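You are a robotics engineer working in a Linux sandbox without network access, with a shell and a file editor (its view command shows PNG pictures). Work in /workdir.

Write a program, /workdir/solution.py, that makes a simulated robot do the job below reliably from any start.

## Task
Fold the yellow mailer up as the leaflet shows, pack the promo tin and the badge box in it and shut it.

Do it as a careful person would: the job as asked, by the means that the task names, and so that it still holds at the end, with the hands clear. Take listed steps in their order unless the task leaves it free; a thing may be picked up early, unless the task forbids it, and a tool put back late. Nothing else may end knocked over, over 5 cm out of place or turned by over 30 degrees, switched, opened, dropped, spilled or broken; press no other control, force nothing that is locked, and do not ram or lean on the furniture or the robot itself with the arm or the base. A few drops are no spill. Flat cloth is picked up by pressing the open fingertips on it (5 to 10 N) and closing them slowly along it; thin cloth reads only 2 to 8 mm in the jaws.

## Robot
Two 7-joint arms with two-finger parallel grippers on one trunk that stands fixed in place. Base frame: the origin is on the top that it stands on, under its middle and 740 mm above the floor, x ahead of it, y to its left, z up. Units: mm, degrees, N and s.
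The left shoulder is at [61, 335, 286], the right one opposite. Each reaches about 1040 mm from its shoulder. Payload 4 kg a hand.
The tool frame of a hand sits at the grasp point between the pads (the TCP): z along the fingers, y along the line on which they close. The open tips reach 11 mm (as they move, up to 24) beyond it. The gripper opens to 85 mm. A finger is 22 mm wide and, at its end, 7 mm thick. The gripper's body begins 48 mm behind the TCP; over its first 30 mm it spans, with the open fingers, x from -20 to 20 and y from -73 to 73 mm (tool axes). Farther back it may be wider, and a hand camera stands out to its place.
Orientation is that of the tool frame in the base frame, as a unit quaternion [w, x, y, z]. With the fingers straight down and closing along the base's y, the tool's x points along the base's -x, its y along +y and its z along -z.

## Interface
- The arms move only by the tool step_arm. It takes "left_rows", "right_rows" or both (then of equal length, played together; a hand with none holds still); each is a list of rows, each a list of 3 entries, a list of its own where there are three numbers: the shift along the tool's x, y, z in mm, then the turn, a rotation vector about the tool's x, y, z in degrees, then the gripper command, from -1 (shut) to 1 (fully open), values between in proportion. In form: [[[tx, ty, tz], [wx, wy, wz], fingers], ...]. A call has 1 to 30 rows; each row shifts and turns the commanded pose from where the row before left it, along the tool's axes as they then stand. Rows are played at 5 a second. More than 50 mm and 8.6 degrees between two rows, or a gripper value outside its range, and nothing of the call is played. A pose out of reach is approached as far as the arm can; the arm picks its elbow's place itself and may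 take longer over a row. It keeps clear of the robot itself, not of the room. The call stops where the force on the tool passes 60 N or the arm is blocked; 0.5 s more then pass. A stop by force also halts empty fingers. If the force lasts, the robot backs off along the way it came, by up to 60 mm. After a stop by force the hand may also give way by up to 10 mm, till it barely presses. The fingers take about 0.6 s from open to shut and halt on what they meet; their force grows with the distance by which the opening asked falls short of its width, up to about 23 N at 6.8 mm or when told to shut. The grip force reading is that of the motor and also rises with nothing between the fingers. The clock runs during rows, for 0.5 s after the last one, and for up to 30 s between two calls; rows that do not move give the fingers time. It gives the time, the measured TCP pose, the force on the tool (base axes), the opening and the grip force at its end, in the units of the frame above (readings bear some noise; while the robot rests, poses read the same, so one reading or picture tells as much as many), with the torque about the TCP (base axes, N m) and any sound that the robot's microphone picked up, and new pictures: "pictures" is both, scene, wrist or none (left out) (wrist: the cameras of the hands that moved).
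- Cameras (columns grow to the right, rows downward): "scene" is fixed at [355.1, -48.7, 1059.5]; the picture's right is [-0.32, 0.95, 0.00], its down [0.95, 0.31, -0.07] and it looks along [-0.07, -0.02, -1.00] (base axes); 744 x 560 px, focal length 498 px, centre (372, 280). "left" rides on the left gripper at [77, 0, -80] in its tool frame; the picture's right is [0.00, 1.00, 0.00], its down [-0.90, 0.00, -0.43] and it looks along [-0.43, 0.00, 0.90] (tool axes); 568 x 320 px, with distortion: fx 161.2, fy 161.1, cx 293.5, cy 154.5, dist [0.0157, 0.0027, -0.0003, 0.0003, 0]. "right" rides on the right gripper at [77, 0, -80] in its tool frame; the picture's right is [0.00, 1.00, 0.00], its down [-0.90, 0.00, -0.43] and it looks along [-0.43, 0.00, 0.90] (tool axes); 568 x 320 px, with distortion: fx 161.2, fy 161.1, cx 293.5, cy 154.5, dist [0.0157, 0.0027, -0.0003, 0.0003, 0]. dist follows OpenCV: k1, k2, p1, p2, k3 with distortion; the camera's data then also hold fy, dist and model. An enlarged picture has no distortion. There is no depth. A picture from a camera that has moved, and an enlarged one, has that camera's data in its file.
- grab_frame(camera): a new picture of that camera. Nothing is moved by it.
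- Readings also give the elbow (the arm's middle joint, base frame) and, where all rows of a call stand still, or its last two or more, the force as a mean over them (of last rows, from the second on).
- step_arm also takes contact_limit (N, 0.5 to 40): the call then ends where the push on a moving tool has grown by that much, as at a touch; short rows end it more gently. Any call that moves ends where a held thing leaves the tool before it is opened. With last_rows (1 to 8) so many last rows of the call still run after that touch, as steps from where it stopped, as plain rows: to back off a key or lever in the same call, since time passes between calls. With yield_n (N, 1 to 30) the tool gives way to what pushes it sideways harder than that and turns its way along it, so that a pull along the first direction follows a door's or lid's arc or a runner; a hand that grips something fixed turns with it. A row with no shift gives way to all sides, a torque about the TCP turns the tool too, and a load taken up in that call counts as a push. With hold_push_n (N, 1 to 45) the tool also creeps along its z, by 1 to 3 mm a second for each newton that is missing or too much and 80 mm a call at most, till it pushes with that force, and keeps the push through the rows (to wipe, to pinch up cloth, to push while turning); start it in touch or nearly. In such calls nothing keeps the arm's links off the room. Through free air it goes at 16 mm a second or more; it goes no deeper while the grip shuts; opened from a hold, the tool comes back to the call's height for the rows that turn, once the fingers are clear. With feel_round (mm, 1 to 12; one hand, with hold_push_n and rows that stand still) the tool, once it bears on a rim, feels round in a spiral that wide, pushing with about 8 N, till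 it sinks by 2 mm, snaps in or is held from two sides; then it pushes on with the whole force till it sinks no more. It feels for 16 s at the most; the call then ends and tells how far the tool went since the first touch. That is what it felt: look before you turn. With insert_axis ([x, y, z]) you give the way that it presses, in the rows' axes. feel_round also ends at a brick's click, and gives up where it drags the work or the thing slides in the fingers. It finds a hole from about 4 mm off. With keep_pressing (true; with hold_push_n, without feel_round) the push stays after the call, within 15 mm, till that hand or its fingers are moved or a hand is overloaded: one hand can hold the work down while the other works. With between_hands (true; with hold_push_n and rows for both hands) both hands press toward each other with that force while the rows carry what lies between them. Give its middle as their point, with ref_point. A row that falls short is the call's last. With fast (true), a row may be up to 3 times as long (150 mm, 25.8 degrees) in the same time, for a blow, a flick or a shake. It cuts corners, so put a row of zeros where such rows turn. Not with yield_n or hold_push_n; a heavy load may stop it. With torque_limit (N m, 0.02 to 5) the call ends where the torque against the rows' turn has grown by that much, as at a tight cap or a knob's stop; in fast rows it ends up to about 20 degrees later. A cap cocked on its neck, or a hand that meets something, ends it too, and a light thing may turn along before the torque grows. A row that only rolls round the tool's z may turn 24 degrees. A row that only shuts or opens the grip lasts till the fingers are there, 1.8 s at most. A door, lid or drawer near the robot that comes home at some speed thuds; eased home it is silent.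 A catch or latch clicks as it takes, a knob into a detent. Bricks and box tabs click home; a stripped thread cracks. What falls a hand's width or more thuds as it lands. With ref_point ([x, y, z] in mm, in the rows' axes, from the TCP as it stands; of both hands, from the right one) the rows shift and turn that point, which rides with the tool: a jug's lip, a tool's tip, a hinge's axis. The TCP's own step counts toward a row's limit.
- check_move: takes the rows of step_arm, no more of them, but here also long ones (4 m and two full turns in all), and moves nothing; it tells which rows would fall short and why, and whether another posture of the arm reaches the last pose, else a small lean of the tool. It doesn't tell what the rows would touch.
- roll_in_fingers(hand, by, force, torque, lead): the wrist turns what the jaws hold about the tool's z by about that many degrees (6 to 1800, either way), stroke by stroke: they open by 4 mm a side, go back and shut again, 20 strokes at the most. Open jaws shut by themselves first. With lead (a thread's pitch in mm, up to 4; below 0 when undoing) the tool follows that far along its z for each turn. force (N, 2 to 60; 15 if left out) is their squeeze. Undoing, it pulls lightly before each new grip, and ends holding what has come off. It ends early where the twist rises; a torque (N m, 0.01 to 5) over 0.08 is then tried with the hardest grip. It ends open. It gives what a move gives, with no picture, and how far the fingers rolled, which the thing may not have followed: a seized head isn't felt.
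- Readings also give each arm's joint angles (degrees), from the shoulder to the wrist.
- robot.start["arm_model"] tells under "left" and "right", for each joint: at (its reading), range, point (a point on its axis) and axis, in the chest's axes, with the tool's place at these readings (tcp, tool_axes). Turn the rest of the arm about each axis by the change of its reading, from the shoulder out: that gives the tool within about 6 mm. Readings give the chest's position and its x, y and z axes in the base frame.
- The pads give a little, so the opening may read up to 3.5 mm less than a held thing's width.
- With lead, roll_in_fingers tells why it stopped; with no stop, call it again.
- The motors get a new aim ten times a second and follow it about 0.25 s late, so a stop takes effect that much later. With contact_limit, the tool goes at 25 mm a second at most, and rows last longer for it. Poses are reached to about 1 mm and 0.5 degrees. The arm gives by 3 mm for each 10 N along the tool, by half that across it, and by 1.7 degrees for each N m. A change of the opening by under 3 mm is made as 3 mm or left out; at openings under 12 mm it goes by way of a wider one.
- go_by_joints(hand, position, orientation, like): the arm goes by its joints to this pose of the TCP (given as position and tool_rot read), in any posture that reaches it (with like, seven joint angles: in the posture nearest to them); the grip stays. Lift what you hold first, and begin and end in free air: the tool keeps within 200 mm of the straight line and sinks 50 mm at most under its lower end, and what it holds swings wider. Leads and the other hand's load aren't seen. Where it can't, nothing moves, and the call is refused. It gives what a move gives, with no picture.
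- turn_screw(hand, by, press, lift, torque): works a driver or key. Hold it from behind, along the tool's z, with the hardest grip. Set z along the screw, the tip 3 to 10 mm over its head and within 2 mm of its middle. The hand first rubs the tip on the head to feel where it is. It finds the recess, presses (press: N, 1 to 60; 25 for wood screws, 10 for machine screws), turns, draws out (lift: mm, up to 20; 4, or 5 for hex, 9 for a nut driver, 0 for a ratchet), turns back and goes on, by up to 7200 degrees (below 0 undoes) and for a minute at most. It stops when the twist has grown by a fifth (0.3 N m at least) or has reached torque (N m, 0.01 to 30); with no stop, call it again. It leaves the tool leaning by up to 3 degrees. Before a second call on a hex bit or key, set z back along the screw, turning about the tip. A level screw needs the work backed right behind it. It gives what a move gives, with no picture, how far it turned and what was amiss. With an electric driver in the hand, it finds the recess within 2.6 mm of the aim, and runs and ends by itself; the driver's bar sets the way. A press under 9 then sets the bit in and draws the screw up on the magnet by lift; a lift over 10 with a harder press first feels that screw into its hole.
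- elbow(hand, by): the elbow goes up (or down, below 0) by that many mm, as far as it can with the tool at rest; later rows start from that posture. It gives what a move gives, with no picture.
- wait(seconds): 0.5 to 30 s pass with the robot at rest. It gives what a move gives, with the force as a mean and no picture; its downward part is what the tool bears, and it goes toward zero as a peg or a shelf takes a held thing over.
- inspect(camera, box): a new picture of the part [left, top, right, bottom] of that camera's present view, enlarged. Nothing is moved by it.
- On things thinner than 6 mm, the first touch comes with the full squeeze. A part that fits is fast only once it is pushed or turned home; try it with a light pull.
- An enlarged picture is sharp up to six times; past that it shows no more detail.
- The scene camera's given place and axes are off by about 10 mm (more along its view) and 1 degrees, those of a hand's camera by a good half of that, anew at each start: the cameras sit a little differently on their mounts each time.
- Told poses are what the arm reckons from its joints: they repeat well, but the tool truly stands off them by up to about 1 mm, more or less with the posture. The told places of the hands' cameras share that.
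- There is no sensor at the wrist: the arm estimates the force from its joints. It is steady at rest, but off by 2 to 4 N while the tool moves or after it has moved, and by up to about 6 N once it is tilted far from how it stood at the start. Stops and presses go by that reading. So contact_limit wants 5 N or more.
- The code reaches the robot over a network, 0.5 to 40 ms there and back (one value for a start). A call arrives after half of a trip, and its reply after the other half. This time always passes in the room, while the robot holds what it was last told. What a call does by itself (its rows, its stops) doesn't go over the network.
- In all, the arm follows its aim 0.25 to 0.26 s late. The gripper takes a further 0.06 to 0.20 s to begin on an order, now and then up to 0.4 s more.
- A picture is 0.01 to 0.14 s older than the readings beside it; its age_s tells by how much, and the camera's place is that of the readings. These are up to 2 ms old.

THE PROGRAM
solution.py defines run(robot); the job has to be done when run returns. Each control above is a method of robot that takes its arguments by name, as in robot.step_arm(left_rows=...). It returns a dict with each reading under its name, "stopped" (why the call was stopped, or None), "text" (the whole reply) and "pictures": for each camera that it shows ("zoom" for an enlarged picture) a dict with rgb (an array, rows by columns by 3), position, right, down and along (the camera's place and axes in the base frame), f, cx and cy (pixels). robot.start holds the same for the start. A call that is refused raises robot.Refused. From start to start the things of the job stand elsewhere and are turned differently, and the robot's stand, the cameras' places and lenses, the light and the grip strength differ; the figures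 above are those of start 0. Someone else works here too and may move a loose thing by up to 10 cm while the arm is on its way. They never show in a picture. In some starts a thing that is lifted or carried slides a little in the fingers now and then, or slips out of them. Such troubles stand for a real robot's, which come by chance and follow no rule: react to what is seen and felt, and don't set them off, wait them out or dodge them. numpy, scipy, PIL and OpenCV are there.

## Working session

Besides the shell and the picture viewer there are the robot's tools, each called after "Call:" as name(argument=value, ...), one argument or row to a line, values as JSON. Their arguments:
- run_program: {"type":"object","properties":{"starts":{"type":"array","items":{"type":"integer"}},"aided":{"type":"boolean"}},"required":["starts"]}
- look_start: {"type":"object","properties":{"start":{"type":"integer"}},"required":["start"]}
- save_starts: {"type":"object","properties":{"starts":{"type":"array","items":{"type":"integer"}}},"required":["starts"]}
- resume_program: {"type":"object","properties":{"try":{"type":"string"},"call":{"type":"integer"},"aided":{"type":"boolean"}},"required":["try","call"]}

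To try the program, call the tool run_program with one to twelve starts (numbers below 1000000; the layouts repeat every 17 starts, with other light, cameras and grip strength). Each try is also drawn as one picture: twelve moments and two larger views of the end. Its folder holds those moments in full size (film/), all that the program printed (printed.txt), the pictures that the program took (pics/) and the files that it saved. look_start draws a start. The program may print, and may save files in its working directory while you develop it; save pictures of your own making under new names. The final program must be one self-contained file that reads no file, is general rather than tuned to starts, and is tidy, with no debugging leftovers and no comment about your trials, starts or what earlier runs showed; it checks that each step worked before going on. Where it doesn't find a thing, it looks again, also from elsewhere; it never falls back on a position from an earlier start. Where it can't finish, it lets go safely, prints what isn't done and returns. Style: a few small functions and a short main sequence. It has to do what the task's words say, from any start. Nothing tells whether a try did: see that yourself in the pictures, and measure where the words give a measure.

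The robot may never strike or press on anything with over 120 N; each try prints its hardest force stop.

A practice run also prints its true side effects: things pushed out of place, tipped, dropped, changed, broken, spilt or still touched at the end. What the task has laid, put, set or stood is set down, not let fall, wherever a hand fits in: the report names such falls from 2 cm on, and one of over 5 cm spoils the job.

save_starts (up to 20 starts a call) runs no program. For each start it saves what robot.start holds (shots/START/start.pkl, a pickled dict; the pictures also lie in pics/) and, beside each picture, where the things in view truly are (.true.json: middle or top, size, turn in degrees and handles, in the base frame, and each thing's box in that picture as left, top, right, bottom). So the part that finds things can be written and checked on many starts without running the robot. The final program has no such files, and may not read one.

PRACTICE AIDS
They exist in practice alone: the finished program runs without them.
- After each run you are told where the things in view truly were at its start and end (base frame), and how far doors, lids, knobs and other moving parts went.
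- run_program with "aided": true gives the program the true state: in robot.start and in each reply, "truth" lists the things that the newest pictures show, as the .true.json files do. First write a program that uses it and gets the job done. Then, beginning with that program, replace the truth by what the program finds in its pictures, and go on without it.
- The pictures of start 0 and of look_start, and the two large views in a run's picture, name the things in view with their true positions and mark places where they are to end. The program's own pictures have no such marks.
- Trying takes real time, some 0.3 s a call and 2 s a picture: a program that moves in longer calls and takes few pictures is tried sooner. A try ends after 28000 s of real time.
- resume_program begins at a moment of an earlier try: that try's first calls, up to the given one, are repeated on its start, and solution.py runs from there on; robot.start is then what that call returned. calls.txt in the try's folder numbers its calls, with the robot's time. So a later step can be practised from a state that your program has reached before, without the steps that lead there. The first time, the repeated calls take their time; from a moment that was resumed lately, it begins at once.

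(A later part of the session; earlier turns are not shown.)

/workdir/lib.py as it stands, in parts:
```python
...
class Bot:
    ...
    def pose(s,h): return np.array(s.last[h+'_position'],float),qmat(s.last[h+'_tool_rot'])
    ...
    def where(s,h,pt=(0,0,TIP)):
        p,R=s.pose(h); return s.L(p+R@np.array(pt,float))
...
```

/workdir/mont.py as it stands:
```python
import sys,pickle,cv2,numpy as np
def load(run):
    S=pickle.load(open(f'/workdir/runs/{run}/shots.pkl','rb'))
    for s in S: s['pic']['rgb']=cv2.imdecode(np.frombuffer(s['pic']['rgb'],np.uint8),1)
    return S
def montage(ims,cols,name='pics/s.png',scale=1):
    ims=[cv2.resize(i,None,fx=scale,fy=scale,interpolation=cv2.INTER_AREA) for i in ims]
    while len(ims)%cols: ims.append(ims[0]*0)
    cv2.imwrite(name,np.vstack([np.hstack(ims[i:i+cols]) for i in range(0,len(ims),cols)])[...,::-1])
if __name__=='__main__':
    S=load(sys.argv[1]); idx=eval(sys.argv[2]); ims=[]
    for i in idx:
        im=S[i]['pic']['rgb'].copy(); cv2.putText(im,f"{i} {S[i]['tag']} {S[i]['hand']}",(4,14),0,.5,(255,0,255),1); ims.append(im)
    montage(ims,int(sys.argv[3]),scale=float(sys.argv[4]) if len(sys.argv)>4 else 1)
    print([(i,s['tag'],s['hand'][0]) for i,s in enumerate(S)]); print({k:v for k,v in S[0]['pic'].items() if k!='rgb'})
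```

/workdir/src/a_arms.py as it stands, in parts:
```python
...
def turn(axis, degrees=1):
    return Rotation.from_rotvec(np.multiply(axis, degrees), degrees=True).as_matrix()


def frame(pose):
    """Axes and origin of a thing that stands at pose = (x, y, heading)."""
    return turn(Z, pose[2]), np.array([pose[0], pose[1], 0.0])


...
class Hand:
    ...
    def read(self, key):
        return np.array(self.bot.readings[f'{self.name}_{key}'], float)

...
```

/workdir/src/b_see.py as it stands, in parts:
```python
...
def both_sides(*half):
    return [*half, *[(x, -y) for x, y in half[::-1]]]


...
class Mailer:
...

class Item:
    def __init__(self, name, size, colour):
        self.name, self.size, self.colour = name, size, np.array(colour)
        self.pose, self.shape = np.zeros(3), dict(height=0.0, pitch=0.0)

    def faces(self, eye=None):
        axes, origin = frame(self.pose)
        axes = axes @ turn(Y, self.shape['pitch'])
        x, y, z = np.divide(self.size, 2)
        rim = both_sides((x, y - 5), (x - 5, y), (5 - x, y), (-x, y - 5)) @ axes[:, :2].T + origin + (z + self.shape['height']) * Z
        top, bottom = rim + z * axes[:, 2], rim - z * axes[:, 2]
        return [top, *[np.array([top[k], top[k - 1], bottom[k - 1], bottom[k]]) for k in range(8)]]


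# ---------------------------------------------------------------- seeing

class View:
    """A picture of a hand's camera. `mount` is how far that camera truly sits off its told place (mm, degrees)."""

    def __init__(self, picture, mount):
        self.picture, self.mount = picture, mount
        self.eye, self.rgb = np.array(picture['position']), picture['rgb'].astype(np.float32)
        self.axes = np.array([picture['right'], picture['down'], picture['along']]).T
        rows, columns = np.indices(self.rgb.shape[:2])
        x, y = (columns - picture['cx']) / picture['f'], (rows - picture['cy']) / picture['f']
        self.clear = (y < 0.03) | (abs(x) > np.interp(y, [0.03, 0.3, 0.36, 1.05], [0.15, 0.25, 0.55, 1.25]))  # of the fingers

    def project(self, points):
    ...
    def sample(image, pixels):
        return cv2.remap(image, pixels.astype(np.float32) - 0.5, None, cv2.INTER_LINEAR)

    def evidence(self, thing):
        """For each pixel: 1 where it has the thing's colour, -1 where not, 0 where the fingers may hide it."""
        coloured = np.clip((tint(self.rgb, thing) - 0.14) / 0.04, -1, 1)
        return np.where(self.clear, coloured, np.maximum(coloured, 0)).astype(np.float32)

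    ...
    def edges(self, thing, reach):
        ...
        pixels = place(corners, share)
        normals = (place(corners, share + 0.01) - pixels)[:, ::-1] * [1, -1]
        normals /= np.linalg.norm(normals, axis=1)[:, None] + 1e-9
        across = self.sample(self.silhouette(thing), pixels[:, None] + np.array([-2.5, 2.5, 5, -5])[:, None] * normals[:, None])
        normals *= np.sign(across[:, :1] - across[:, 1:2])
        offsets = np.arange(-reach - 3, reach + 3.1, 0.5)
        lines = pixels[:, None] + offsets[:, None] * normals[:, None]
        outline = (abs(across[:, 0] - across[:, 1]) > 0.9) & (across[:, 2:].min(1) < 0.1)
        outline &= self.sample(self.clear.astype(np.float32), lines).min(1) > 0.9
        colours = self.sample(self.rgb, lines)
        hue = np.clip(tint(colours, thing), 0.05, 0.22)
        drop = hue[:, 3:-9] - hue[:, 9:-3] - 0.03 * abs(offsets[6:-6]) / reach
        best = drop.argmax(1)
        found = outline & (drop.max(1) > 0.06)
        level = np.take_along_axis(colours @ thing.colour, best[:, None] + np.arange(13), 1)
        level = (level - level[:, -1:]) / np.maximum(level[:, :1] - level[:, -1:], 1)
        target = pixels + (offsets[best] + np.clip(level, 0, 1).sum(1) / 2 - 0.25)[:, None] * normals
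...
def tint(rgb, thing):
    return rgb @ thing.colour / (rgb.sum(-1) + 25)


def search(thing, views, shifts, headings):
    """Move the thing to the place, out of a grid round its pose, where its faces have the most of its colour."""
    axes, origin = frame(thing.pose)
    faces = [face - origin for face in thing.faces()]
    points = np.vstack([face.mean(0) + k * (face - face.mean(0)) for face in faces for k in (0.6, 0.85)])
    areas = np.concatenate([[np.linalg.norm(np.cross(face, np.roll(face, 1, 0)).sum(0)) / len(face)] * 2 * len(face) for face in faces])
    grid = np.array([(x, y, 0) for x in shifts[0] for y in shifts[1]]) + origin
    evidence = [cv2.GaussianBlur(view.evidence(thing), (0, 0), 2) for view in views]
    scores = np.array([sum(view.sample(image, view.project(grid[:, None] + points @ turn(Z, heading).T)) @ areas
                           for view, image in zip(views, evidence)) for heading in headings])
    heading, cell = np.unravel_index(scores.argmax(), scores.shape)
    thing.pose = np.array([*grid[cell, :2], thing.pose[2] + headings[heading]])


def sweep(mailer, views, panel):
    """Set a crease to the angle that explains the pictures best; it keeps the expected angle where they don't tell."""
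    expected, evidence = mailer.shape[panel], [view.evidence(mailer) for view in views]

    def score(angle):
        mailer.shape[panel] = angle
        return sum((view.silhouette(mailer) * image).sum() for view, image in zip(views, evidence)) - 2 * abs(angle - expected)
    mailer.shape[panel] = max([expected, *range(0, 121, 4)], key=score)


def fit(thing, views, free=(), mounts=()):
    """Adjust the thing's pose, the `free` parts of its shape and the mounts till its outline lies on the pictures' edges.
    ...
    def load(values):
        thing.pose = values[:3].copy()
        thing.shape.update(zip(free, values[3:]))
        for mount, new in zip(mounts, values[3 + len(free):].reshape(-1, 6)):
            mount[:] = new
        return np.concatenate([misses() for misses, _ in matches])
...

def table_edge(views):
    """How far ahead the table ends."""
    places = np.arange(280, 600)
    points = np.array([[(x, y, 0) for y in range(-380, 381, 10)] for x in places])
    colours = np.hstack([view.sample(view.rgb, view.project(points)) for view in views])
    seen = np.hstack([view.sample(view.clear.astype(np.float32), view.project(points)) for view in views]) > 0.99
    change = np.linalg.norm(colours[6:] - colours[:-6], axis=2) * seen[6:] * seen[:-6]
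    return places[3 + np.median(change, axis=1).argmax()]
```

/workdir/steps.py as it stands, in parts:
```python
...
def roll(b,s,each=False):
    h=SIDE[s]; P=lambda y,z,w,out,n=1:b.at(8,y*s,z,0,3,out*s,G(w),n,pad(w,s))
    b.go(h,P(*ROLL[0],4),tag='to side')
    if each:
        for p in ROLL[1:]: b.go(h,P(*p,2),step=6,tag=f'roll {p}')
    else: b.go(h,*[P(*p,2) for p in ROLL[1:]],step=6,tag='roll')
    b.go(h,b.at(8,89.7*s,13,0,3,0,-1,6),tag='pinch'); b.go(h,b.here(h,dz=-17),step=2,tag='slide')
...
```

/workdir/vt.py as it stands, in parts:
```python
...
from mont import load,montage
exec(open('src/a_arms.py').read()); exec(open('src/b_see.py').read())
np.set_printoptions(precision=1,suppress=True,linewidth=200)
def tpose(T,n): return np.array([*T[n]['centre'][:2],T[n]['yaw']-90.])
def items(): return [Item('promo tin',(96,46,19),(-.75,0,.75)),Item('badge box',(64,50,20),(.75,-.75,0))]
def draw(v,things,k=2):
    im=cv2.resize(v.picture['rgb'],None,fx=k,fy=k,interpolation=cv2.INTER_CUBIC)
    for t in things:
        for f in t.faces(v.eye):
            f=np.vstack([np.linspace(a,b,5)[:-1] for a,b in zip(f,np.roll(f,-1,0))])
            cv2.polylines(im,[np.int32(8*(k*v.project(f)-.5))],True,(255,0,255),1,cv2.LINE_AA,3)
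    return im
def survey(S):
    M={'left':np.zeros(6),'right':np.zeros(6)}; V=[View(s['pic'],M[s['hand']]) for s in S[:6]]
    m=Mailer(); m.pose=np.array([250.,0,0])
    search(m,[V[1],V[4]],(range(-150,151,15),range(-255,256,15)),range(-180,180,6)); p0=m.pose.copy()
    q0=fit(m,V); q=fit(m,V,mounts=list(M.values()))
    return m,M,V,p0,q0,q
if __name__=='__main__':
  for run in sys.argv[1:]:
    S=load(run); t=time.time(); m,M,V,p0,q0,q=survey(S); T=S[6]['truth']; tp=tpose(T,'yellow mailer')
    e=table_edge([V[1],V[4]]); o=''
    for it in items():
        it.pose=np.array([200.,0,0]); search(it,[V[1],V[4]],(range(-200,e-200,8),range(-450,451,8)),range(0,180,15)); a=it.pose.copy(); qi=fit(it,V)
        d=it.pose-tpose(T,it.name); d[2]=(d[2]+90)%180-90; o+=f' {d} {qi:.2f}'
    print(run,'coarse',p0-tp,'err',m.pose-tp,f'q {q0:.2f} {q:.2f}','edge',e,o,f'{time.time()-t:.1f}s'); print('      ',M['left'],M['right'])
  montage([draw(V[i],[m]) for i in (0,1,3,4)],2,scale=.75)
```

View /workdir/pics/s.png

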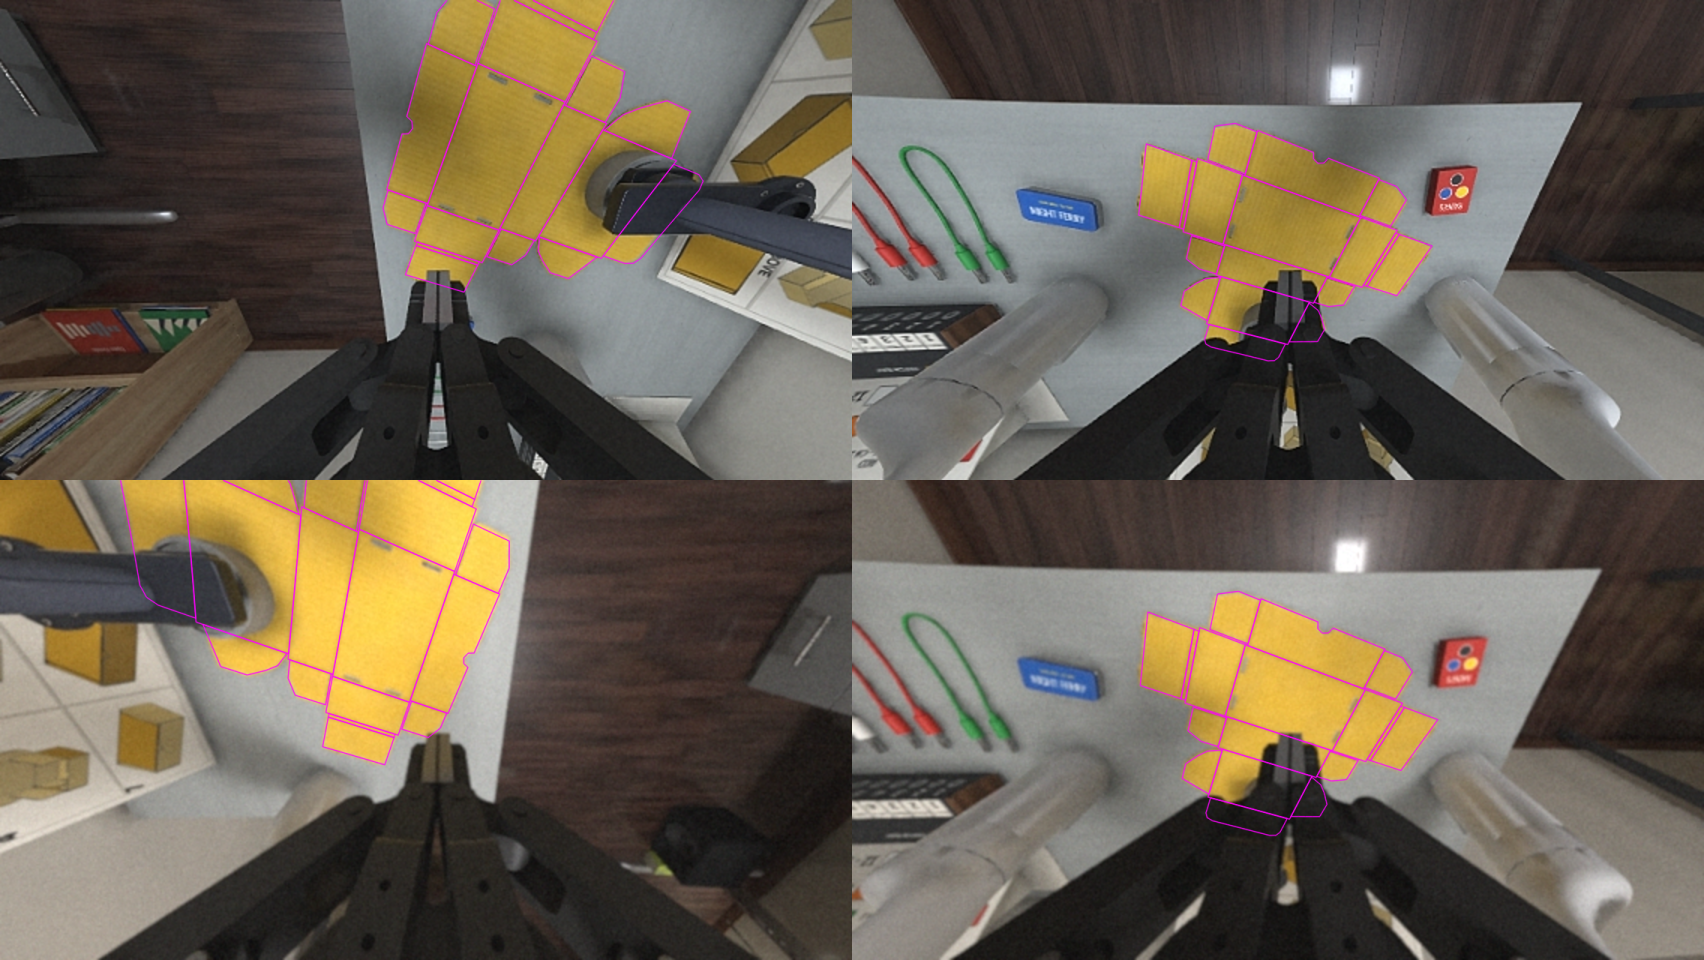

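```bash
cd /workdir && python3 mont.py 052_start21 '[23,24,25,27,28,31,32,33,36,37,39,40]' 3 | head -0
```

```text
Exception ignored on flushing sys.stdout:
BrokenPipeError: [Errno 32] Broken pipe
```

View /workdir/pics/s.png

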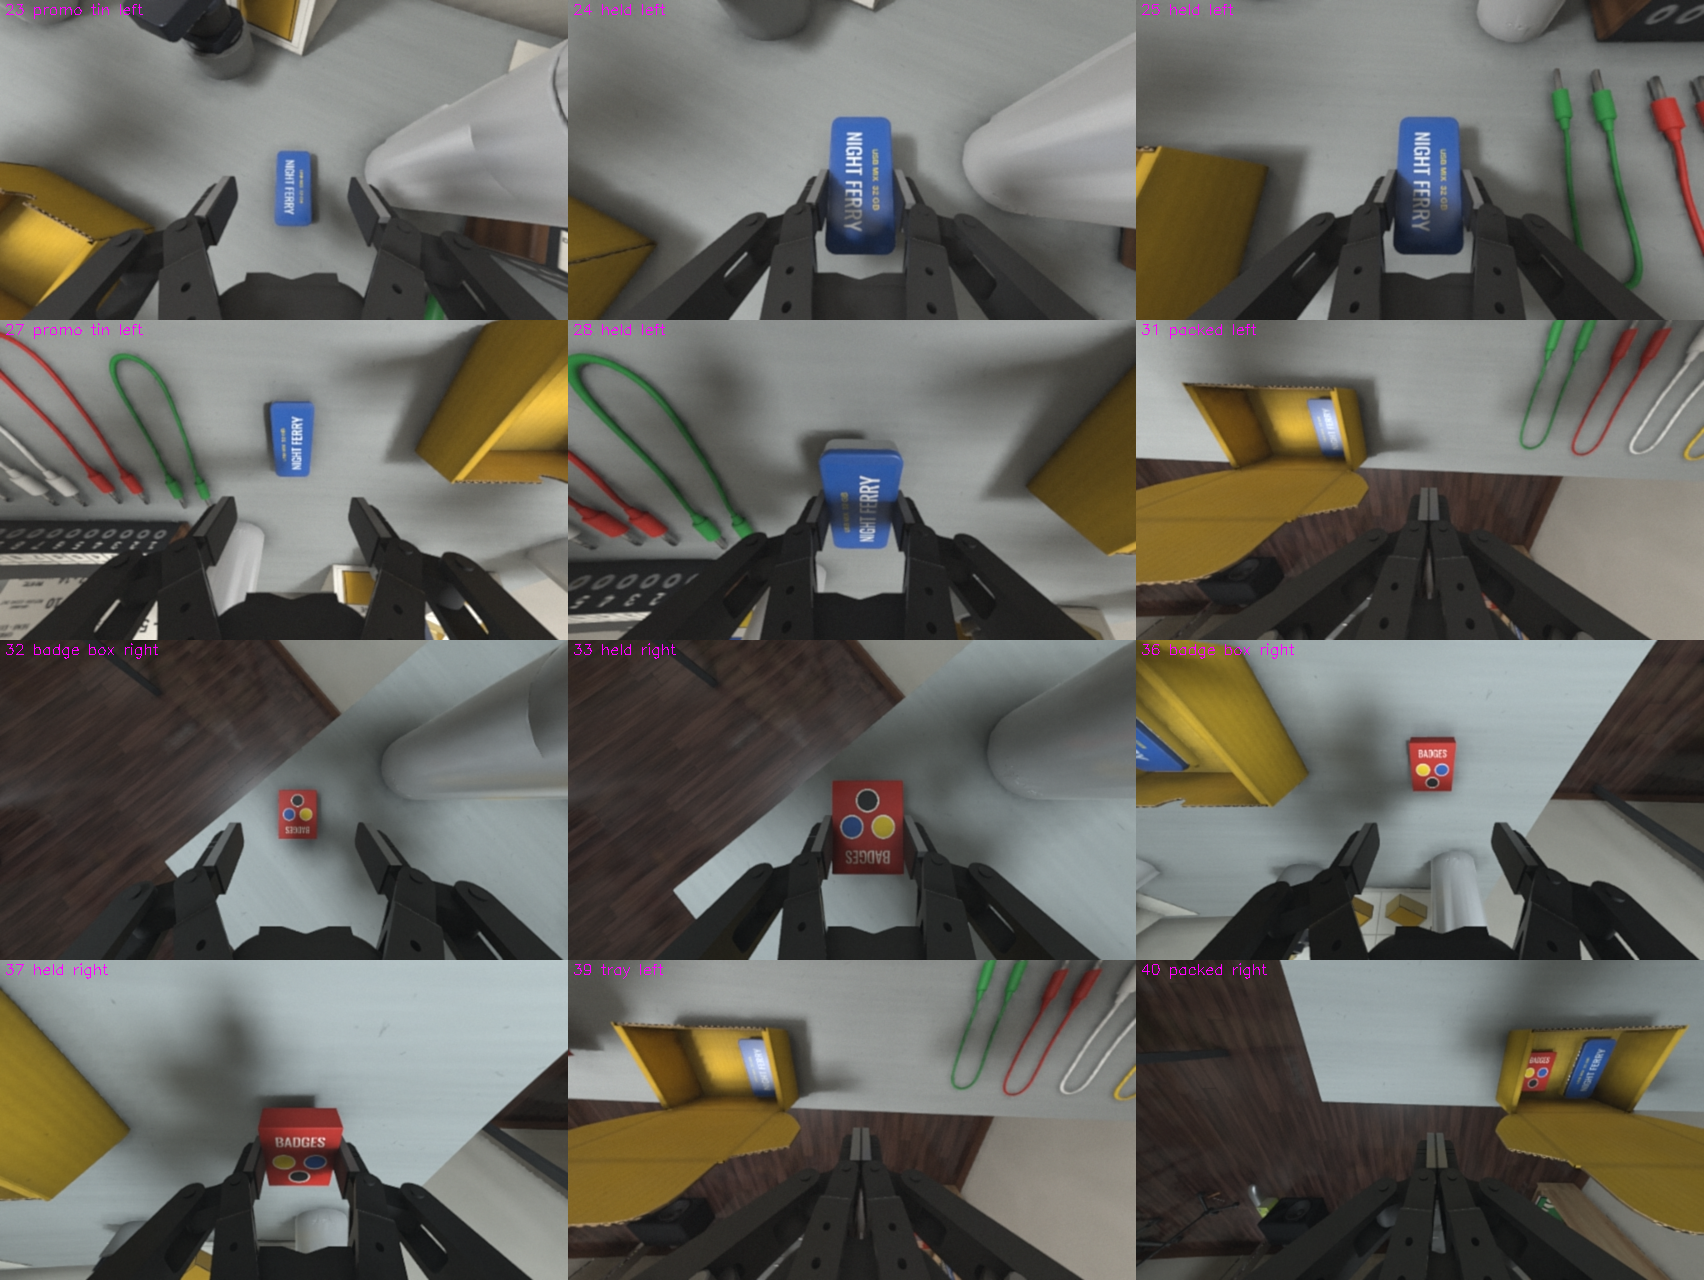

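```bash
cd /workdir && python3 - <<'E'
p='src/b_see.py'; s=open(p).read()
a=s.index("class Item:"); b=s.index("# ---------------------------------------------------------------- seeing")
s=s[:a]+'''class Item:
    """A box whose top, and its sides down to `depth`, have one colour."""

    def __init__(self, name, size, corner, colour, depth):
        self.name, self.size, self.corner, self.colour, self.depth = name, size, corner, np.array(colour), depth
        self.pose, self.shape = np.zeros(3), dict(height=0.0, pitch=0.0)

    def faces(self, eye=None):
        axes, origin = frame(self.pose)
        axes = axes @ turn(Y, self.shape['pitch'])
        (x, y, z), cut = np.divide(self.size, 2), self.corner
        rim = np.array([(*point, z) for point in both_sides((x, y - cut), (x - cut, y), (cut - x, y), (-x, y - cut))])
        top = rim @ axes.T + origin + (z + self.shape['height']) * Z
        low = top - self.depth * axes[:, 2]
        return [top, *[np.array([top[k], top[k - 1], low[k - 1], low[k]]) for k in range(8)]]


def things_to_pack():
    return [Item('promo tin', (96, 46, 19), 4, (-1, 0, 1), 6), Item('badge box', (64, 50, 20), 0.5, (0.8, -1.2, 0.4), 20)]


'''+s[b:]
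s=s.replace("def __init__(self, picture, mount):","def __init__(self, picture, mount, width):")
s=s.replace("""        x, y = (columns - picture['cx']) / picture['f'], (rows - picture['cy']) / picture['f']
        self.clear = (y < 0.03) | (abs(x) > np.interp(y, [0.03, 0.3, 0.36, 1.05], [0.15, 0.25, 0.55, 1.25]))  # of the fingers
""","""        x, y = abs(columns - picture['cx']) / picture['f'] - width / 240, (rows - picture['cy']) / picture['f']
        fingers = (y > 0.03) & ((x > -0.03) | (y > 0.68)) & (x < np.interp(y, [0.03, 0.3, 0.36, 1.05], [0.15, 0.25, 0.55, 1.25]))
        self.clear = np.float32(~fingers)
""")
s=s.replace('''        """For each pixel: 1 where it has the thing's colour, -1 where not, 0 where the fingers may hide it."""
        coloured = np.clip((tint(self.rgb, thing) - 0.14) / 0.04, -1, 1)
        return np.where(self.clear, coloured, np.maximum(coloured, 0)).astype(np.float32)''','''        """For each pixel: above 0 where it has the thing's colour, below where not; weak where it is dark or hidden."""
        coloured = np.clip((tint(self.rgb, thing) - 0.13) / 0.05, -0.7 * self.clear, 1)
        return np.float32(coloured * np.clip((self.rgb.max(2) - 40) / 110, 0.3, 1))''')
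s=s.replace("self.clear.astype(np.float32)","self.clear").replace("view.clear.astype(np.float32)","view.clear")
open(p,'w').write(s)
p='vt.py'; s=open(p).read()
a=s.index("def items()"); b=s.index("def draw"); s=s[:a]+"items=things_to_pack\n"+s[b:]
s=s.replace("View(s['pic'],M[s['hand']])","View(s['pic'],M[s['hand']],float(s['width']))").replace("search(m,[V[1],V[4]],","search(m,V,").replace("search(it,[V[1],V[4]],","search(it,V,").replace("q0=fit(m,V); ","q0=0; ")
open(p,'w').write(s)
E
python3 vt.py 045_start17 050_start25 050_start28 050_start30 052_start21 052_start23 052_start32 | grep -v '^   '
cat > vt2.py <<'E'
from vt import *
def tshape(T):
    d={}
    for k in Mailer.panels:
        n=k if isinstance(k,str) else ('right ' if k[1]>0 else 'left ')+k[0].replace('wing','lid wing')
        d[k]=float(T[n]['now']) if n in T and 'now' in T[n] else 0.
    return d
ab=lambda k:''.join(w[0] for w in k.split()) if isinstance(k,str) else ('r' if k[1]>0 else 'l')+''.join(w[0] for w in k[0].split())
rng=np.random.default_rng(0)
if __name__=='__main__':
  for run in sys.argv[1:]:
    S=load(run); m,M,V,p0,q0,q=survey(S); ims=[]
    for i,s in enumerate(S[6:],6):
        v=View(s['pic'],M[s['hand']],float(s['width'])); T=s['truth']; t=time.time()
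        its={it.name:it for it in items()}
        if s['tag'] in its or s['tag']=='held':
            it=its[s['tag']] if s['tag'] in its else list(its.values())[s['hand']=='right']
            tp=tpose(T,it.name); h=T[it.name]['centre'][2]-10; it.pose=tp+rng.normal(0,[3,3,2]); it.shape['height']=h
            q=fit(it,[v],('height','pitch') if s['tag']=='held' else ()); print(i,s['tag'],it.pose-tp,f"h {it.shape['height']-h:.1f} p {it.shape['pitch']:.1f} q {q:.2f}",'seen' if it.name in s['seen'] else ''); continue
        tp=tpose(T,'yellow mailer'); ts=tshape(T); m.pose=tp+rng.normal(0,[4,4,1.5]); free=[k for k in ts if abs(ts[k])>4]
        m.shape={k:(a+rng.normal(0,4) if k in free else 0.) for k,a in ts.items()}
        q=fit(m,[v],free); print(i,s['tag'],s['hand'][0],m.pose-tp,f'q {q:.2f}',' '.join(f"{ab(k)}{m.shape[k]-ts[k]:+.0f}" for k in free if abs(m.shape[k]-ts[k])>2.5),f'{time.time()-t:.1f}s','' if 'yellow mailer' in s['seen'] else 'unseen')
        if s['tag'] in('back','side','braced','tray','wing','shut') : ims.append(draw(v,[m]))
  montage([ims[k] for k in np.linspace(0,len(ims)-1,6).astype(int)],2,scale=.75)
E
python3 vt2.py 052_start21
```

```text
045_start17 coarse [4. 4. 4.] err [-0.7 -0.9 -0. ] q 0.00 0.85 edge 414  [-0.9 -0.7  0.9] 0.89 [-1.1 -2.8  0.6] 0.82 12.8s
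050_start25 coarse [ 2. -3. -1.] err [0.4 0.6 0.6] q 0.00 0.93 edge 414  [-0.5 -2.4  0.9] 0.90 [0.7 1.1 0.5] 0.93 9.5s
050_start28 coarse [-7. -3.  0.] err [1.2 1.5 0.2] q 0.00 0.92 edge 365  [-1.2  1.4  1.5] 0.63 [1.1 1.3 1.9] 0.86 10.2s
050_start30 coarse [-1. 10.  1.] err [ 0.1 -0.4 -0.5] q 0.00 0.87 edge 414  [ 0.7 -1.4  0.3] 0.82 [-0.8 -0.1  0.9] 0.87 10.5s
052_start21 coarse [ -65.  -78. -129.] err [ -66.1  -86.6 -128.4] q 0.00 0.10 edge 422  [ 2.1  4.9 -0.1] 0.77 [ 3.1 -7.2  0.8] 0.67 10.1s
052_start23 coarse [-8.  3.  0.] err [0.4 0.3 0.1] q 0.00 0.86 edge 365  [-0.4  0.6 -1. ] 0.81 [-0.   0.1 -0.7] 0.79 9.3s
052_start32 coarse [ 0. -4.  2.] err [-0.1 -0.1 -0.5] q 0.00 0.89 edge 365  [ 0.1 -0.7  0.7] 0.99 [-0.8 -0.3 -2.2] 0.86 9.1s
6 start r [ 4.4 -0.8  0.2] q 0.72  0.0s 
7 front r [-0.9 -6.4 -0.2] q 0.68 fw-3 0.0s 
8 turned r [-2.4  9.8 -0.3] q 0.71 fw-3 0.0s 
9 turned l [-4.8  0.7 -0.6] q 0.86  0.0s 
10 back r [-2.6  1.4  0.7] q 0.69 fw-3 0.0s 
11 ear r [-3.9  2.4 -0.1] q 0.69 fw-3 0.0s 
12 ear r [-4.1  3.9 -0.4] q 0.63 fw-3 0.0s 
13 swap l [-6.5  3.2 -0.7] q 0.89 rbe-4 0.0s 
14 ear l [-5.3  2.  -0.7] q 0.85 rbe-4 lbe+9 0.0s 
15 ear l [-5.7  0.9 -0.5] q 0.86 rbe-3 lfe+3 0.0s 
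16 side l [-6.3  0.4 -0.3] q 0.83 lfe+3 low+3 liw+6 0.1s 
17 swap r [-4.3  3.1 -0.2] q 0.71 rbe+8 lfe-8 lbe-9 low+7 0.1s 
18 side r [-4.9  5.1 -0.6] q 0.72 rfe-4 row+3 riw+5 lfe-6 lbe-5 low+5 liw+6 0.1s 
19 braced r [-5.3  2.8 -0.1] q 0.84 fw+3 bw-3 rfe-3 rbe-5 riw+11 lfe+6 low+8 liw+4 0.1s 
20 locked l [-6.9  1.1 -1. ] q 0.70 rfe-3 riw+3 lbe+7 liw+8 0.1s 
21 tray r [-4.4  5.5 -0.7] q 0.88 fw+3 rfe-3 rbe-4 row-8 lbe-4 low-4 liw+5 0.1s 
22 tray l [-6.   1.3 -0.7] q 0.82 fw+3 rfe+6 lbe-4 liw-3 0.1s 
23 promo tin [-0.9 -0.5 -0.5] h 0.0 p 0.0 q 0.98 seen
24 held [-0.7 -1.2 -0.3] h 3.7 p 0.5 q 0.98 seen
25 held [-1.  -0.2  0. ] h 3.5 p -0.2 q 0.98 seen
26 promo tin [-0.4  0.8  0. ] h 0.0 p 0.0 q 0.99 seen
27 promo tin [ 6.  -1.   0.4] h 0.0 p 0.0 q 1.00 seen
28 held [ 4.4 -0.7 -0.5] h 1.1 p 0.3 q 1.00 seen
29 held [-2.1 -2.7 -2.1] h 0.5 p 8.7 q 0.88 seen
30 tray r [-4.5  4.9 -0.5] q 0.88 fw+3 rbe-4 row-6 rwt-8 lbe-4 low-4 0.1s 
31 packed l [-6.7  1.5 -0.7] q 0.79 rfe-8 rbe-5 lfe+4 lbe-4 0.1s 
32 badge box [-0.3  2.7  0.1] h 0.0 p 0.0 q 0.93 seen
33 held [-1.1  3.3  0.3] h 5.3 p 1.8 q 1.00 seen
34 held [1.4 3.4 0.2] h 5.0 p 2.7 q 1.00 seen
35 badge box [-0.3  2.5  0.2] h 0.0 p 0.0 q 0.83 seen
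36 badge box [ 1.6 -0.9  0.1] h 0.0 p 0.0 q 0.91 seen
37 held [ 3.7 -1.6 -0.5] h 4.5 p -0.0 q 1.00 seen
38 held [-1.5  4.   2.3] h 4.9 p 10.1 q 1.00 seen
39 tray l [-6.9  1.1 -0.8] q 0.84 rfe+3 rwt-3 riw-3 lfe-3 lbe+4 lwt-5 liw-5 0.1s 
40 packed r [-4.8  4.9 -0.4] q 0.91 rfe-3 rbe+3 row-7 rwt+6 lfe-3 lbe+10 low-4 lwt-5 0.1s 
41 tuck r [-4.2 -6.3  0.2] q 0.51 rfe+3 rbe-7 row+9 rwt-3 lfe-4 low-10 liw-3 0.1s 
42 wing r [11.5 -1.1 -5.6] q 0.61 fw-6 tf-9 rfe-5 rbe-6 rw-19 row-13 rwt-3 riw-5 lfe+6 lbe+3 0.1s 
43 wing l [ 0.5 -1.  -0.4] q 0.64 fw-6 rfe-5 rbe-6 rw+3 row+3 rwt-4 lbe+3 lw-3 low-6 lwt+5 0.1s 
44 shut r [-5.   4.8  0.4] q 0.96 bw-5 l-4 tf+3 rfe-3 rbe-5 row-7 rwt-4 riw+4 lbe-3 low-4 lwt+3 0.1s 
45 shut l [-6.3  0.7  0.3] q 0.96 bw-3 l-4 tf+4 rwt+3 lfe-3 lbe-4 lwt+5 liw-7 0.1s 
```

View /workdir/pics/s.png

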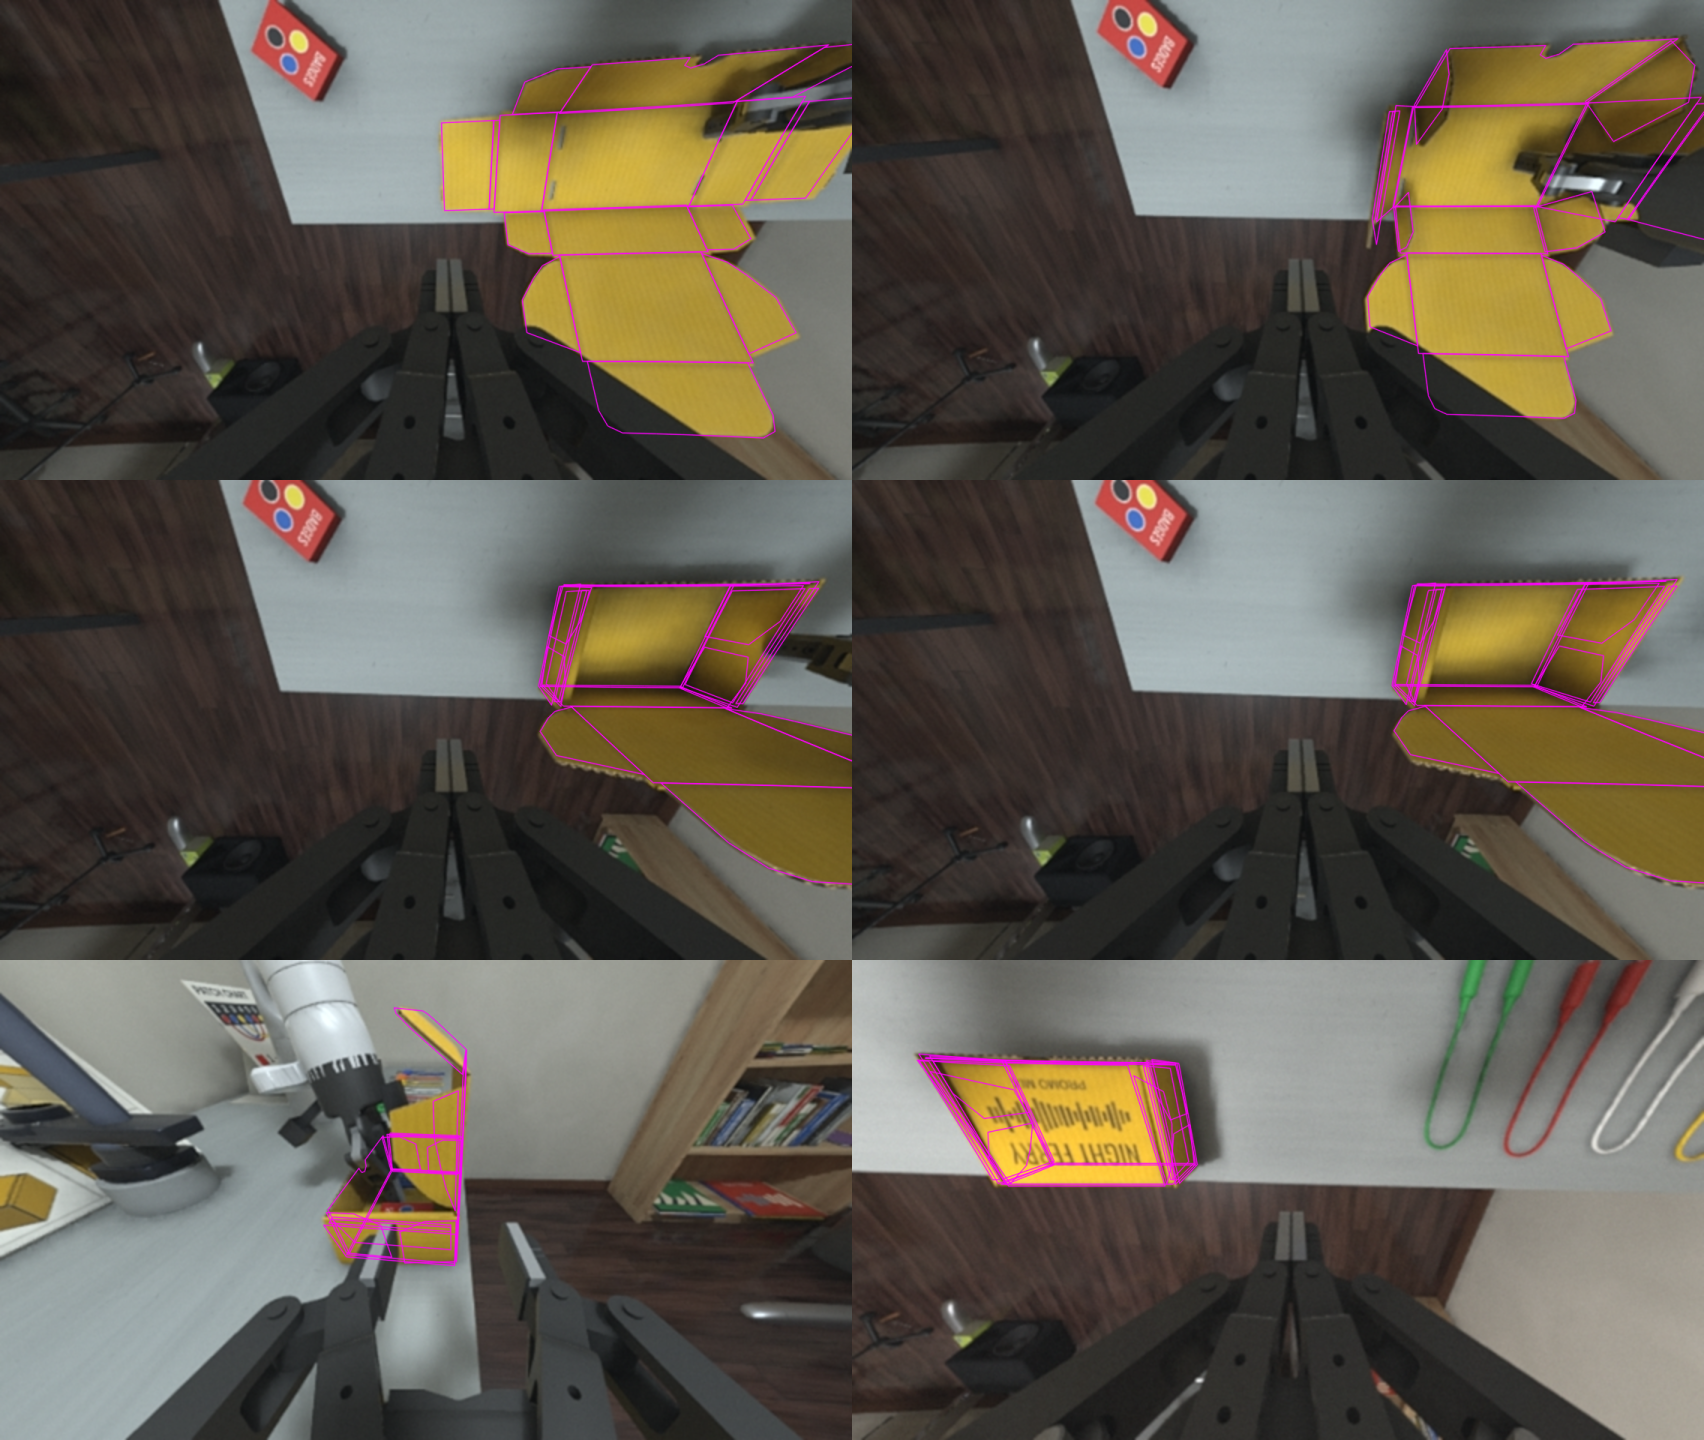

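```bash
cd /workdir && python3 - <<'E'
p='src/b_see.py'; s=open(p).read()
a=s.index("def search("); b=s.index("def sweep(")
s=s[:a]+'''def search(thing, views, xs, ys, headings):
    """The pose, out of a grid, at which the thing's faces have the most of its colour."""
    axes, origin = frame(thing.pose)
    faces = [(face - origin) @ axes for face in thing.faces()]
    points = np.vstack([face.mean(0) + k * (face - face.mean(0)) for face in faces for k in (0.6, 0.9)])
    areas = np.concatenate([[np.linalg.norm(np.cross(face, np.roll(face, 1, 0)).sum(0)) / len(face)] * 2 * len(face) for face in faces])
    grid = np.array([(x, y, 0) for x in xs for y in ys])
    images = [np.dstack([cv2.GaussianBlur(view.evidence(thing), (0, 0), 2), view.clear]) for view in views]

    def score(heading):
        placed = grid[:, None] + points @ turn(Z, heading).T
        total = sum(view.sample(image, view.project(placed)) for view, image in zip(views, images))
        return total[..., 0] / np.maximum(total[..., 1], 1) @ areas
    scores = np.array([score(heading) for heading in headings])
    heading, cell = np.unravel_index(scores.argmax(), scores.shape)
    return np.array([*grid[cell, :2], headings[heading]], float)


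'''+s[b:]
a=s.index("def table_edge(")
s=s[:a]+'''def best_fit(thing, views, guesses, free=()):
    """Fit the thing from each guess of its pose and keep the result that matches best."""
    shape, results = dict(thing.shape), []
    for thing.pose in guesses:
        thing.shape = dict(shape)
        results.append((fit(thing, views, free), thing.pose, thing.shape))
    share, thing.pose, thing.shape = max(results, key=lambda result: result[0])
    return share


'''+s[a:]
open(p,'w').write(s)
p='vt.py'; s=open(p).read()
s=s.replace("search(m,V,(range(-150,151,15),range(-255,256,15)),range(-180,180,6)); p0=m.pose.copy()\n    q0=0;","q0=best_fit(m,V,[search(m,V[1::3],range(100,401,15),range(-255,256,15),range(a,a+60,6)) for a in range(-180,180,60)]); p0=m.pose.copy()\n   ")
s=s.replace("it.pose=np.array([200.,0,0]); search(it,V,(range(-200,e-200,8),range(-450,451,8)),range(0,180,15));","it.pose=search(it,V,range(-20,e,10),range(-450,451,10),range(0,180,20));")
open(p,'w').write(s)
E
python3 vt.py 045_start17 050_start25 050_start28 050_start30 052_start21 052_start23 052_start32 | grep -v '^   '; python3 vt2.py 052_start21 | cut -c1-110
```

```text
045_start17 coarse [ 4.8  0.7 -0.1] err [-0.7 -0.9 -0. ] q 0.42 0.85 edge 414  [-0.9 -0.7  0.8] 0.89 [-1.  -2.9  0.5] 0.81 7.3s
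050_start25 coarse [-2.4  2.   0.1] err [0.5 0.6 0.6] q 0.43 0.93 edge 414  [-0.5 -2.4  0.7] 0.88 [0.7 1.1 0.5] 0.93 7.7s
050_start28 coarse [-37.2  42.2  29.5] err [-36.7  44.5  29.7] q 0.11 0.11 edge 366  [1.5 2.8 0.7] 0.68 [-0.5  1.2  1.3] 0.77 7.2s
050_start30 coarse [ 2.6 -5.  -0.2] err [ 0.1 -0.4 -0.5] q 0.30 0.88 edge 414  [ 0.5 -1.6 -0.3] 0.80 [-0.8 -0.3  0.8] 0.87 7.1s
052_start21 coarse [ 8.4 -2.7  0. ] err [ 0.9 -0.2  0.1] q 0.51 0.91 edge 416  [ 1.1  0.3 -0.5] 0.97 [0.7 1.1 0.9] 0.88 7.2s
052_start23 coarse [-128.2   -3.3 -127. ] err [-130.7   -3.3 -126.9] q 0.09 0.12 edge 367  [-0.5  2.5 -0.6] 0.93 [ 2.5 -2.6 -1.2] 0.71 6.2s
052_start32 coarse [ 1.1  2.8 -0.1] err [-0.1 -0.1 -0.5] q 0.37 0.89 edge 365  [ 0.2 -0.7  0.7] 0.98 [-0.8 -0.3 -2.1] 0.86 6.4s
6 start r [-0.2 -0.9  0.3] q 0.98  0.0s 
7 front r [ 2.4 -0.3  0.1] q 0.84  0.0s 
8 turned r [ 0.  -0.  -0.1] q 0.98  0.0s 
9 turned l [ 0.6 -4.4 -0.4] q 0.73  0.0s 
10 back r [-0.6 -0.9  0.5] q 0.90  0.0s 
11 ear r [-1.  -0.2 -0.1] q 0.90  0.0s 
12 ear r [-0.6 -0.4 -0.2] q 0.90  0.1s 
13 swap l [-1.1  2.4 -0.5] q 0.85 rbe-5 0.1s 
14 ear l [-0.3  1.1 -0.6] q 0.80 rbe-5 lbe+9 0.1s 
15 ear l [-0.2  0.4 -0.4] q 0.82 rbe-5 lfe+3 0.1s 
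16 side l [-0.9 -0.3 -0.2] q 0.73 rfe+3 rbe-3 low+3 liw+5 0.1s 
17 swap r [-0.4 -0.5 -0. ] q 0.92 rbe+8 lfe+4 low+6 liw-3 0.1s 
18 side r [-1.6 -0.2 -0.3] q 0.79 rfe-4 rbe+3 row+4 riw+4 lfe+4 low+4 liw+6 0.1s 
19 braced r [-0.7 -0.9 -0.2] q 0.92 fw+3 rfe-3 rbe-4 riw+5 lfe+6 liw+4 0.1s 
20 locked l [-0.6  1.2 -0.6] q 0.63 row-3 riw+3 lfe-3 lbe+7 liw+5 0.1s 
21 tray r [ 0.2  1.1 -0.6] q 0.94 rfe-3 rbe-3 row-3 lbe-4 liw+5 0.1s 
22 tray l [-0.5  0.8 -0.5] q 0.83 rfe+7 lbe-3 liw-3 0.1s 
23 promo tin [0.  0.2 0. ] h 0.0 p 0.0 q 1.00 seen
24 held [-0.9 -0.3  0.2] h -0.6 p 1.1 q 0.98 seen
25 held [-0.7  0.8  0.6] h -0.8 p 0.2 q 0.97 seen
26 promo tin [1.4 0.8 0.5] h 0.0 p 0.0 q 1.00 seen
27 promo tin [ 1.6 -1.   0.4] h 0.0 p 0.0 q 0.96 seen
28 held [ 0.8 -2.2  0.3] h -1.3 p -0.3 q 0.97 seen
29 held [ 1.1 -1.1 -1.8] h -2.3 p 8.1 q 0.88 seen
30 tray r [ 0.1  0.9 -0.4] q 0.93 rfe-3 rbe-3 rwt-8 lbe-4 0.1s 
31 packed l [-1.3  1.1 -0.5] q 0.80 rfe-8 rbe-5 lfe+5 lbe-4 0.1s 
32 badge box [-0.5  1.4  0.3] h 0.0 p 0.0 q 0.95 seen
33 held [-1.4  1.4  0.2] h -2.7 p 2.2 q 1.00 seen
34 held [-0.3  2.3  0.1] h -3.0 p 3.1 q 1.00 seen
35 badge box [-0.4  1.9  0.4] h 0.0 p 0.0 q 0.89 seen
36 badge box [-0.7  0.   0. ] h 0.0 p 0.0 q 0.94 seen
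37 held [-0.2 -0.7 -0.6] h -2.8 p -0.6 q 1.00 seen
38 held [1.  2.7 2.3] h -3.0 p 9.5 q 1.00 seen
39 tray l [-1.3  0.9 -0.6] q 0.86 rfe+4 rwt-4 riw-3 lfe-3 lbe+3 lwt-5 liw-5 0.1s 
40 packed r [-0.4  0.8 -0.3] q 0.94 rfe-3 rbe+3 row-3 rwt+6 lfe-4 lbe+10 lwt-5 0.1s 
41 tuck r [-0.9 -0.7 -0.6] q 0.50 tf+3 rbe-6 row+10 rwt-3 lfe-4 low-6 liw-3 0.1s 
42 wing r [10.3  1.5 -5.6] q 0.63 fw-3 tf-3 rfe-5 rbe-6 rw-10 row-9 rwt-3 riw-5 lfe+6 lbe+3 low+3 0.1s 
43 wing l [-0.4  0.8 -0.9] q 0.68 tf+3 rfe-5 rbe-6 rw+4 row+3 rwt-4 lbe+3 lw-5 lwt+5 liw+3 0.1s 
44 shut r [-0.9  0.7  0.3] q 0.97 rbe-3 row-3 rwt-4 riw+4 lbe-3 lwt+3 0.1s 
45 shut l [-0.6  0.4  0.4] q 0.95 fw+3 l-5 tf+4 rwt+3 lbe-4 lwt+5 liw-7 0.1s 
```

```bash
cd /workdir && python3 - <<'E'
p='src/b_see.py'; s=open(p).read()
a=s.index("    faces = [(face - origin) @ axes"); b=s.index("    grid = np.array([(x, y, 0) for x in xs")
s=s[:a]+'''    triangles = np.array([(face.mean(0), face[k - 1], face[k]) for face in thing.faces() for k in range(len(face))])
    areas = np.linalg.norm(np.cross(*np.diff(triangles, axis=1).swapaxes(0, 1)), axis=1)
    rng = np.random.default_rng(0)
    points = (rng.dirichlet([1, 1, 1], (250, 1)) @ rng.choice(triangles, 250, p=areas / areas.sum()) - origin)[:, 0] @ axes
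'''+s[b:]
s=s.replace("return total[..., 0] / np.maximum(total[..., 1], 1) @ areas","return (total[..., 0] / np.maximum(total[..., 1], 1)).mean(1)")
open(p,'w').write(s)
p='vt.py'; s=open(p).read()
s=s.replace("search(m,V[1::3],range(100,401,15),range(-255,256,15),range(a,a+60,6))","search(m,V,range(100,401,20),range(-260,261,20),range(a,a+60,6))")
open(p,'w').write(s)
E
python3 vt.py 045_start17 050_start25 050_start28 050_start30 052_start21 052_start23 052_start32 | grep -v '^   '
cat > vt3.py <<'E'
from vt2 import *
run=sys.argv[1]; S=load(run); m,M,V,p0,q0,q=survey(S); ims=[]
for i in eval(sys.argv[2]):
    s=S[i]; v=View(s['pic'],M[s['hand']],float(s['width'])); T=s['truth']; tp=tpose(T,'yellow mailer'); ts=tshape(T); free=[k for k in ts if abs(ts[k])>4]
    for k in range(5):
        m.pose=tp+rng.normal(0,[5,5,2])*(k>0); m.shape=dict(ts); q=fit(m,[v],free); print(i,m.pose-tp,round(q,2),end=' | ')
    print(); m.pose=tp; m.shape=dict(ts); ims.append(draw(v,[m],3))
montage(ims,1)
E
python3 vt3.py 052_start21 '[9]'
```

```text
045_start17 coarse [ 4.8  0.7 -0.1] err [-0.7 -0.9 -0. ] q 0.42 0.84 edge 414  [-0.8 -0.7  0.8] 0.89 [-1.1 -2.8  0.4] 0.82 20.4s
050_start25 coarse [-2.6  2.3  0.1] err [0.4 0.6 0.6] q 0.45 0.93 edge 414  [-0.5 -2.4  0.9] 0.90 [0.7 1.1 0.5] 0.92 18.0s
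050_start28 coarse [-0.2  1.9  0.2] err [1.2 1.5 0.2] q 0.55 0.92 edge 365  [-1.2  1.4  1.5] 0.63 [1.  1.3 1.9] 0.86 17.7s
050_start30 coarse [ 2.8 -4.9 -0.2] err [ 0.2 -0.4 -0.5] q 0.30 0.88 edge 414  [ 1.  -1.3  0.2] 0.83 [-0.8 -0.3  0.8] 0.87 17.9s
052_start21 coarse [ 8.4 -2.7  0. ] err [ 0.9 -0.2  0.1] q 0.51 0.91 edge 416  [ 1.1  0.3 -0.5] 0.97 [0.7 1.2 0.7] 0.88 16.7s
052_start23 coarse [-1.  -5.5  0. ] err [0.4 0.3 0.1] q 0.40 0.86 edge 365  [-0.5  0.5 -1. ] 0.81 [ 0.   0.1 -0.8] 0.78 16.0s
052_start32 coarse [ 1.2  2.8 -0.1] err [-0.1 -0.1 -0.5] q 0.37 0.89 edge 365  [ 0.2 -0.7  0.7] 0.99 [-0.9 -0.3 -2.1] 0.86 15.9s
9 [ 0.6 -4.3 -0.5] 0.72 | 9 [ 0.6 -4.3 -0.5] 0.72 | 9 [ 0.6 -4.1 -0.4] 0.72 | 9 [ 0.6 -4.4 -0.4] 0.72 | 9 [ 0.6 -4.4 -0.4] 0.71 | 
```

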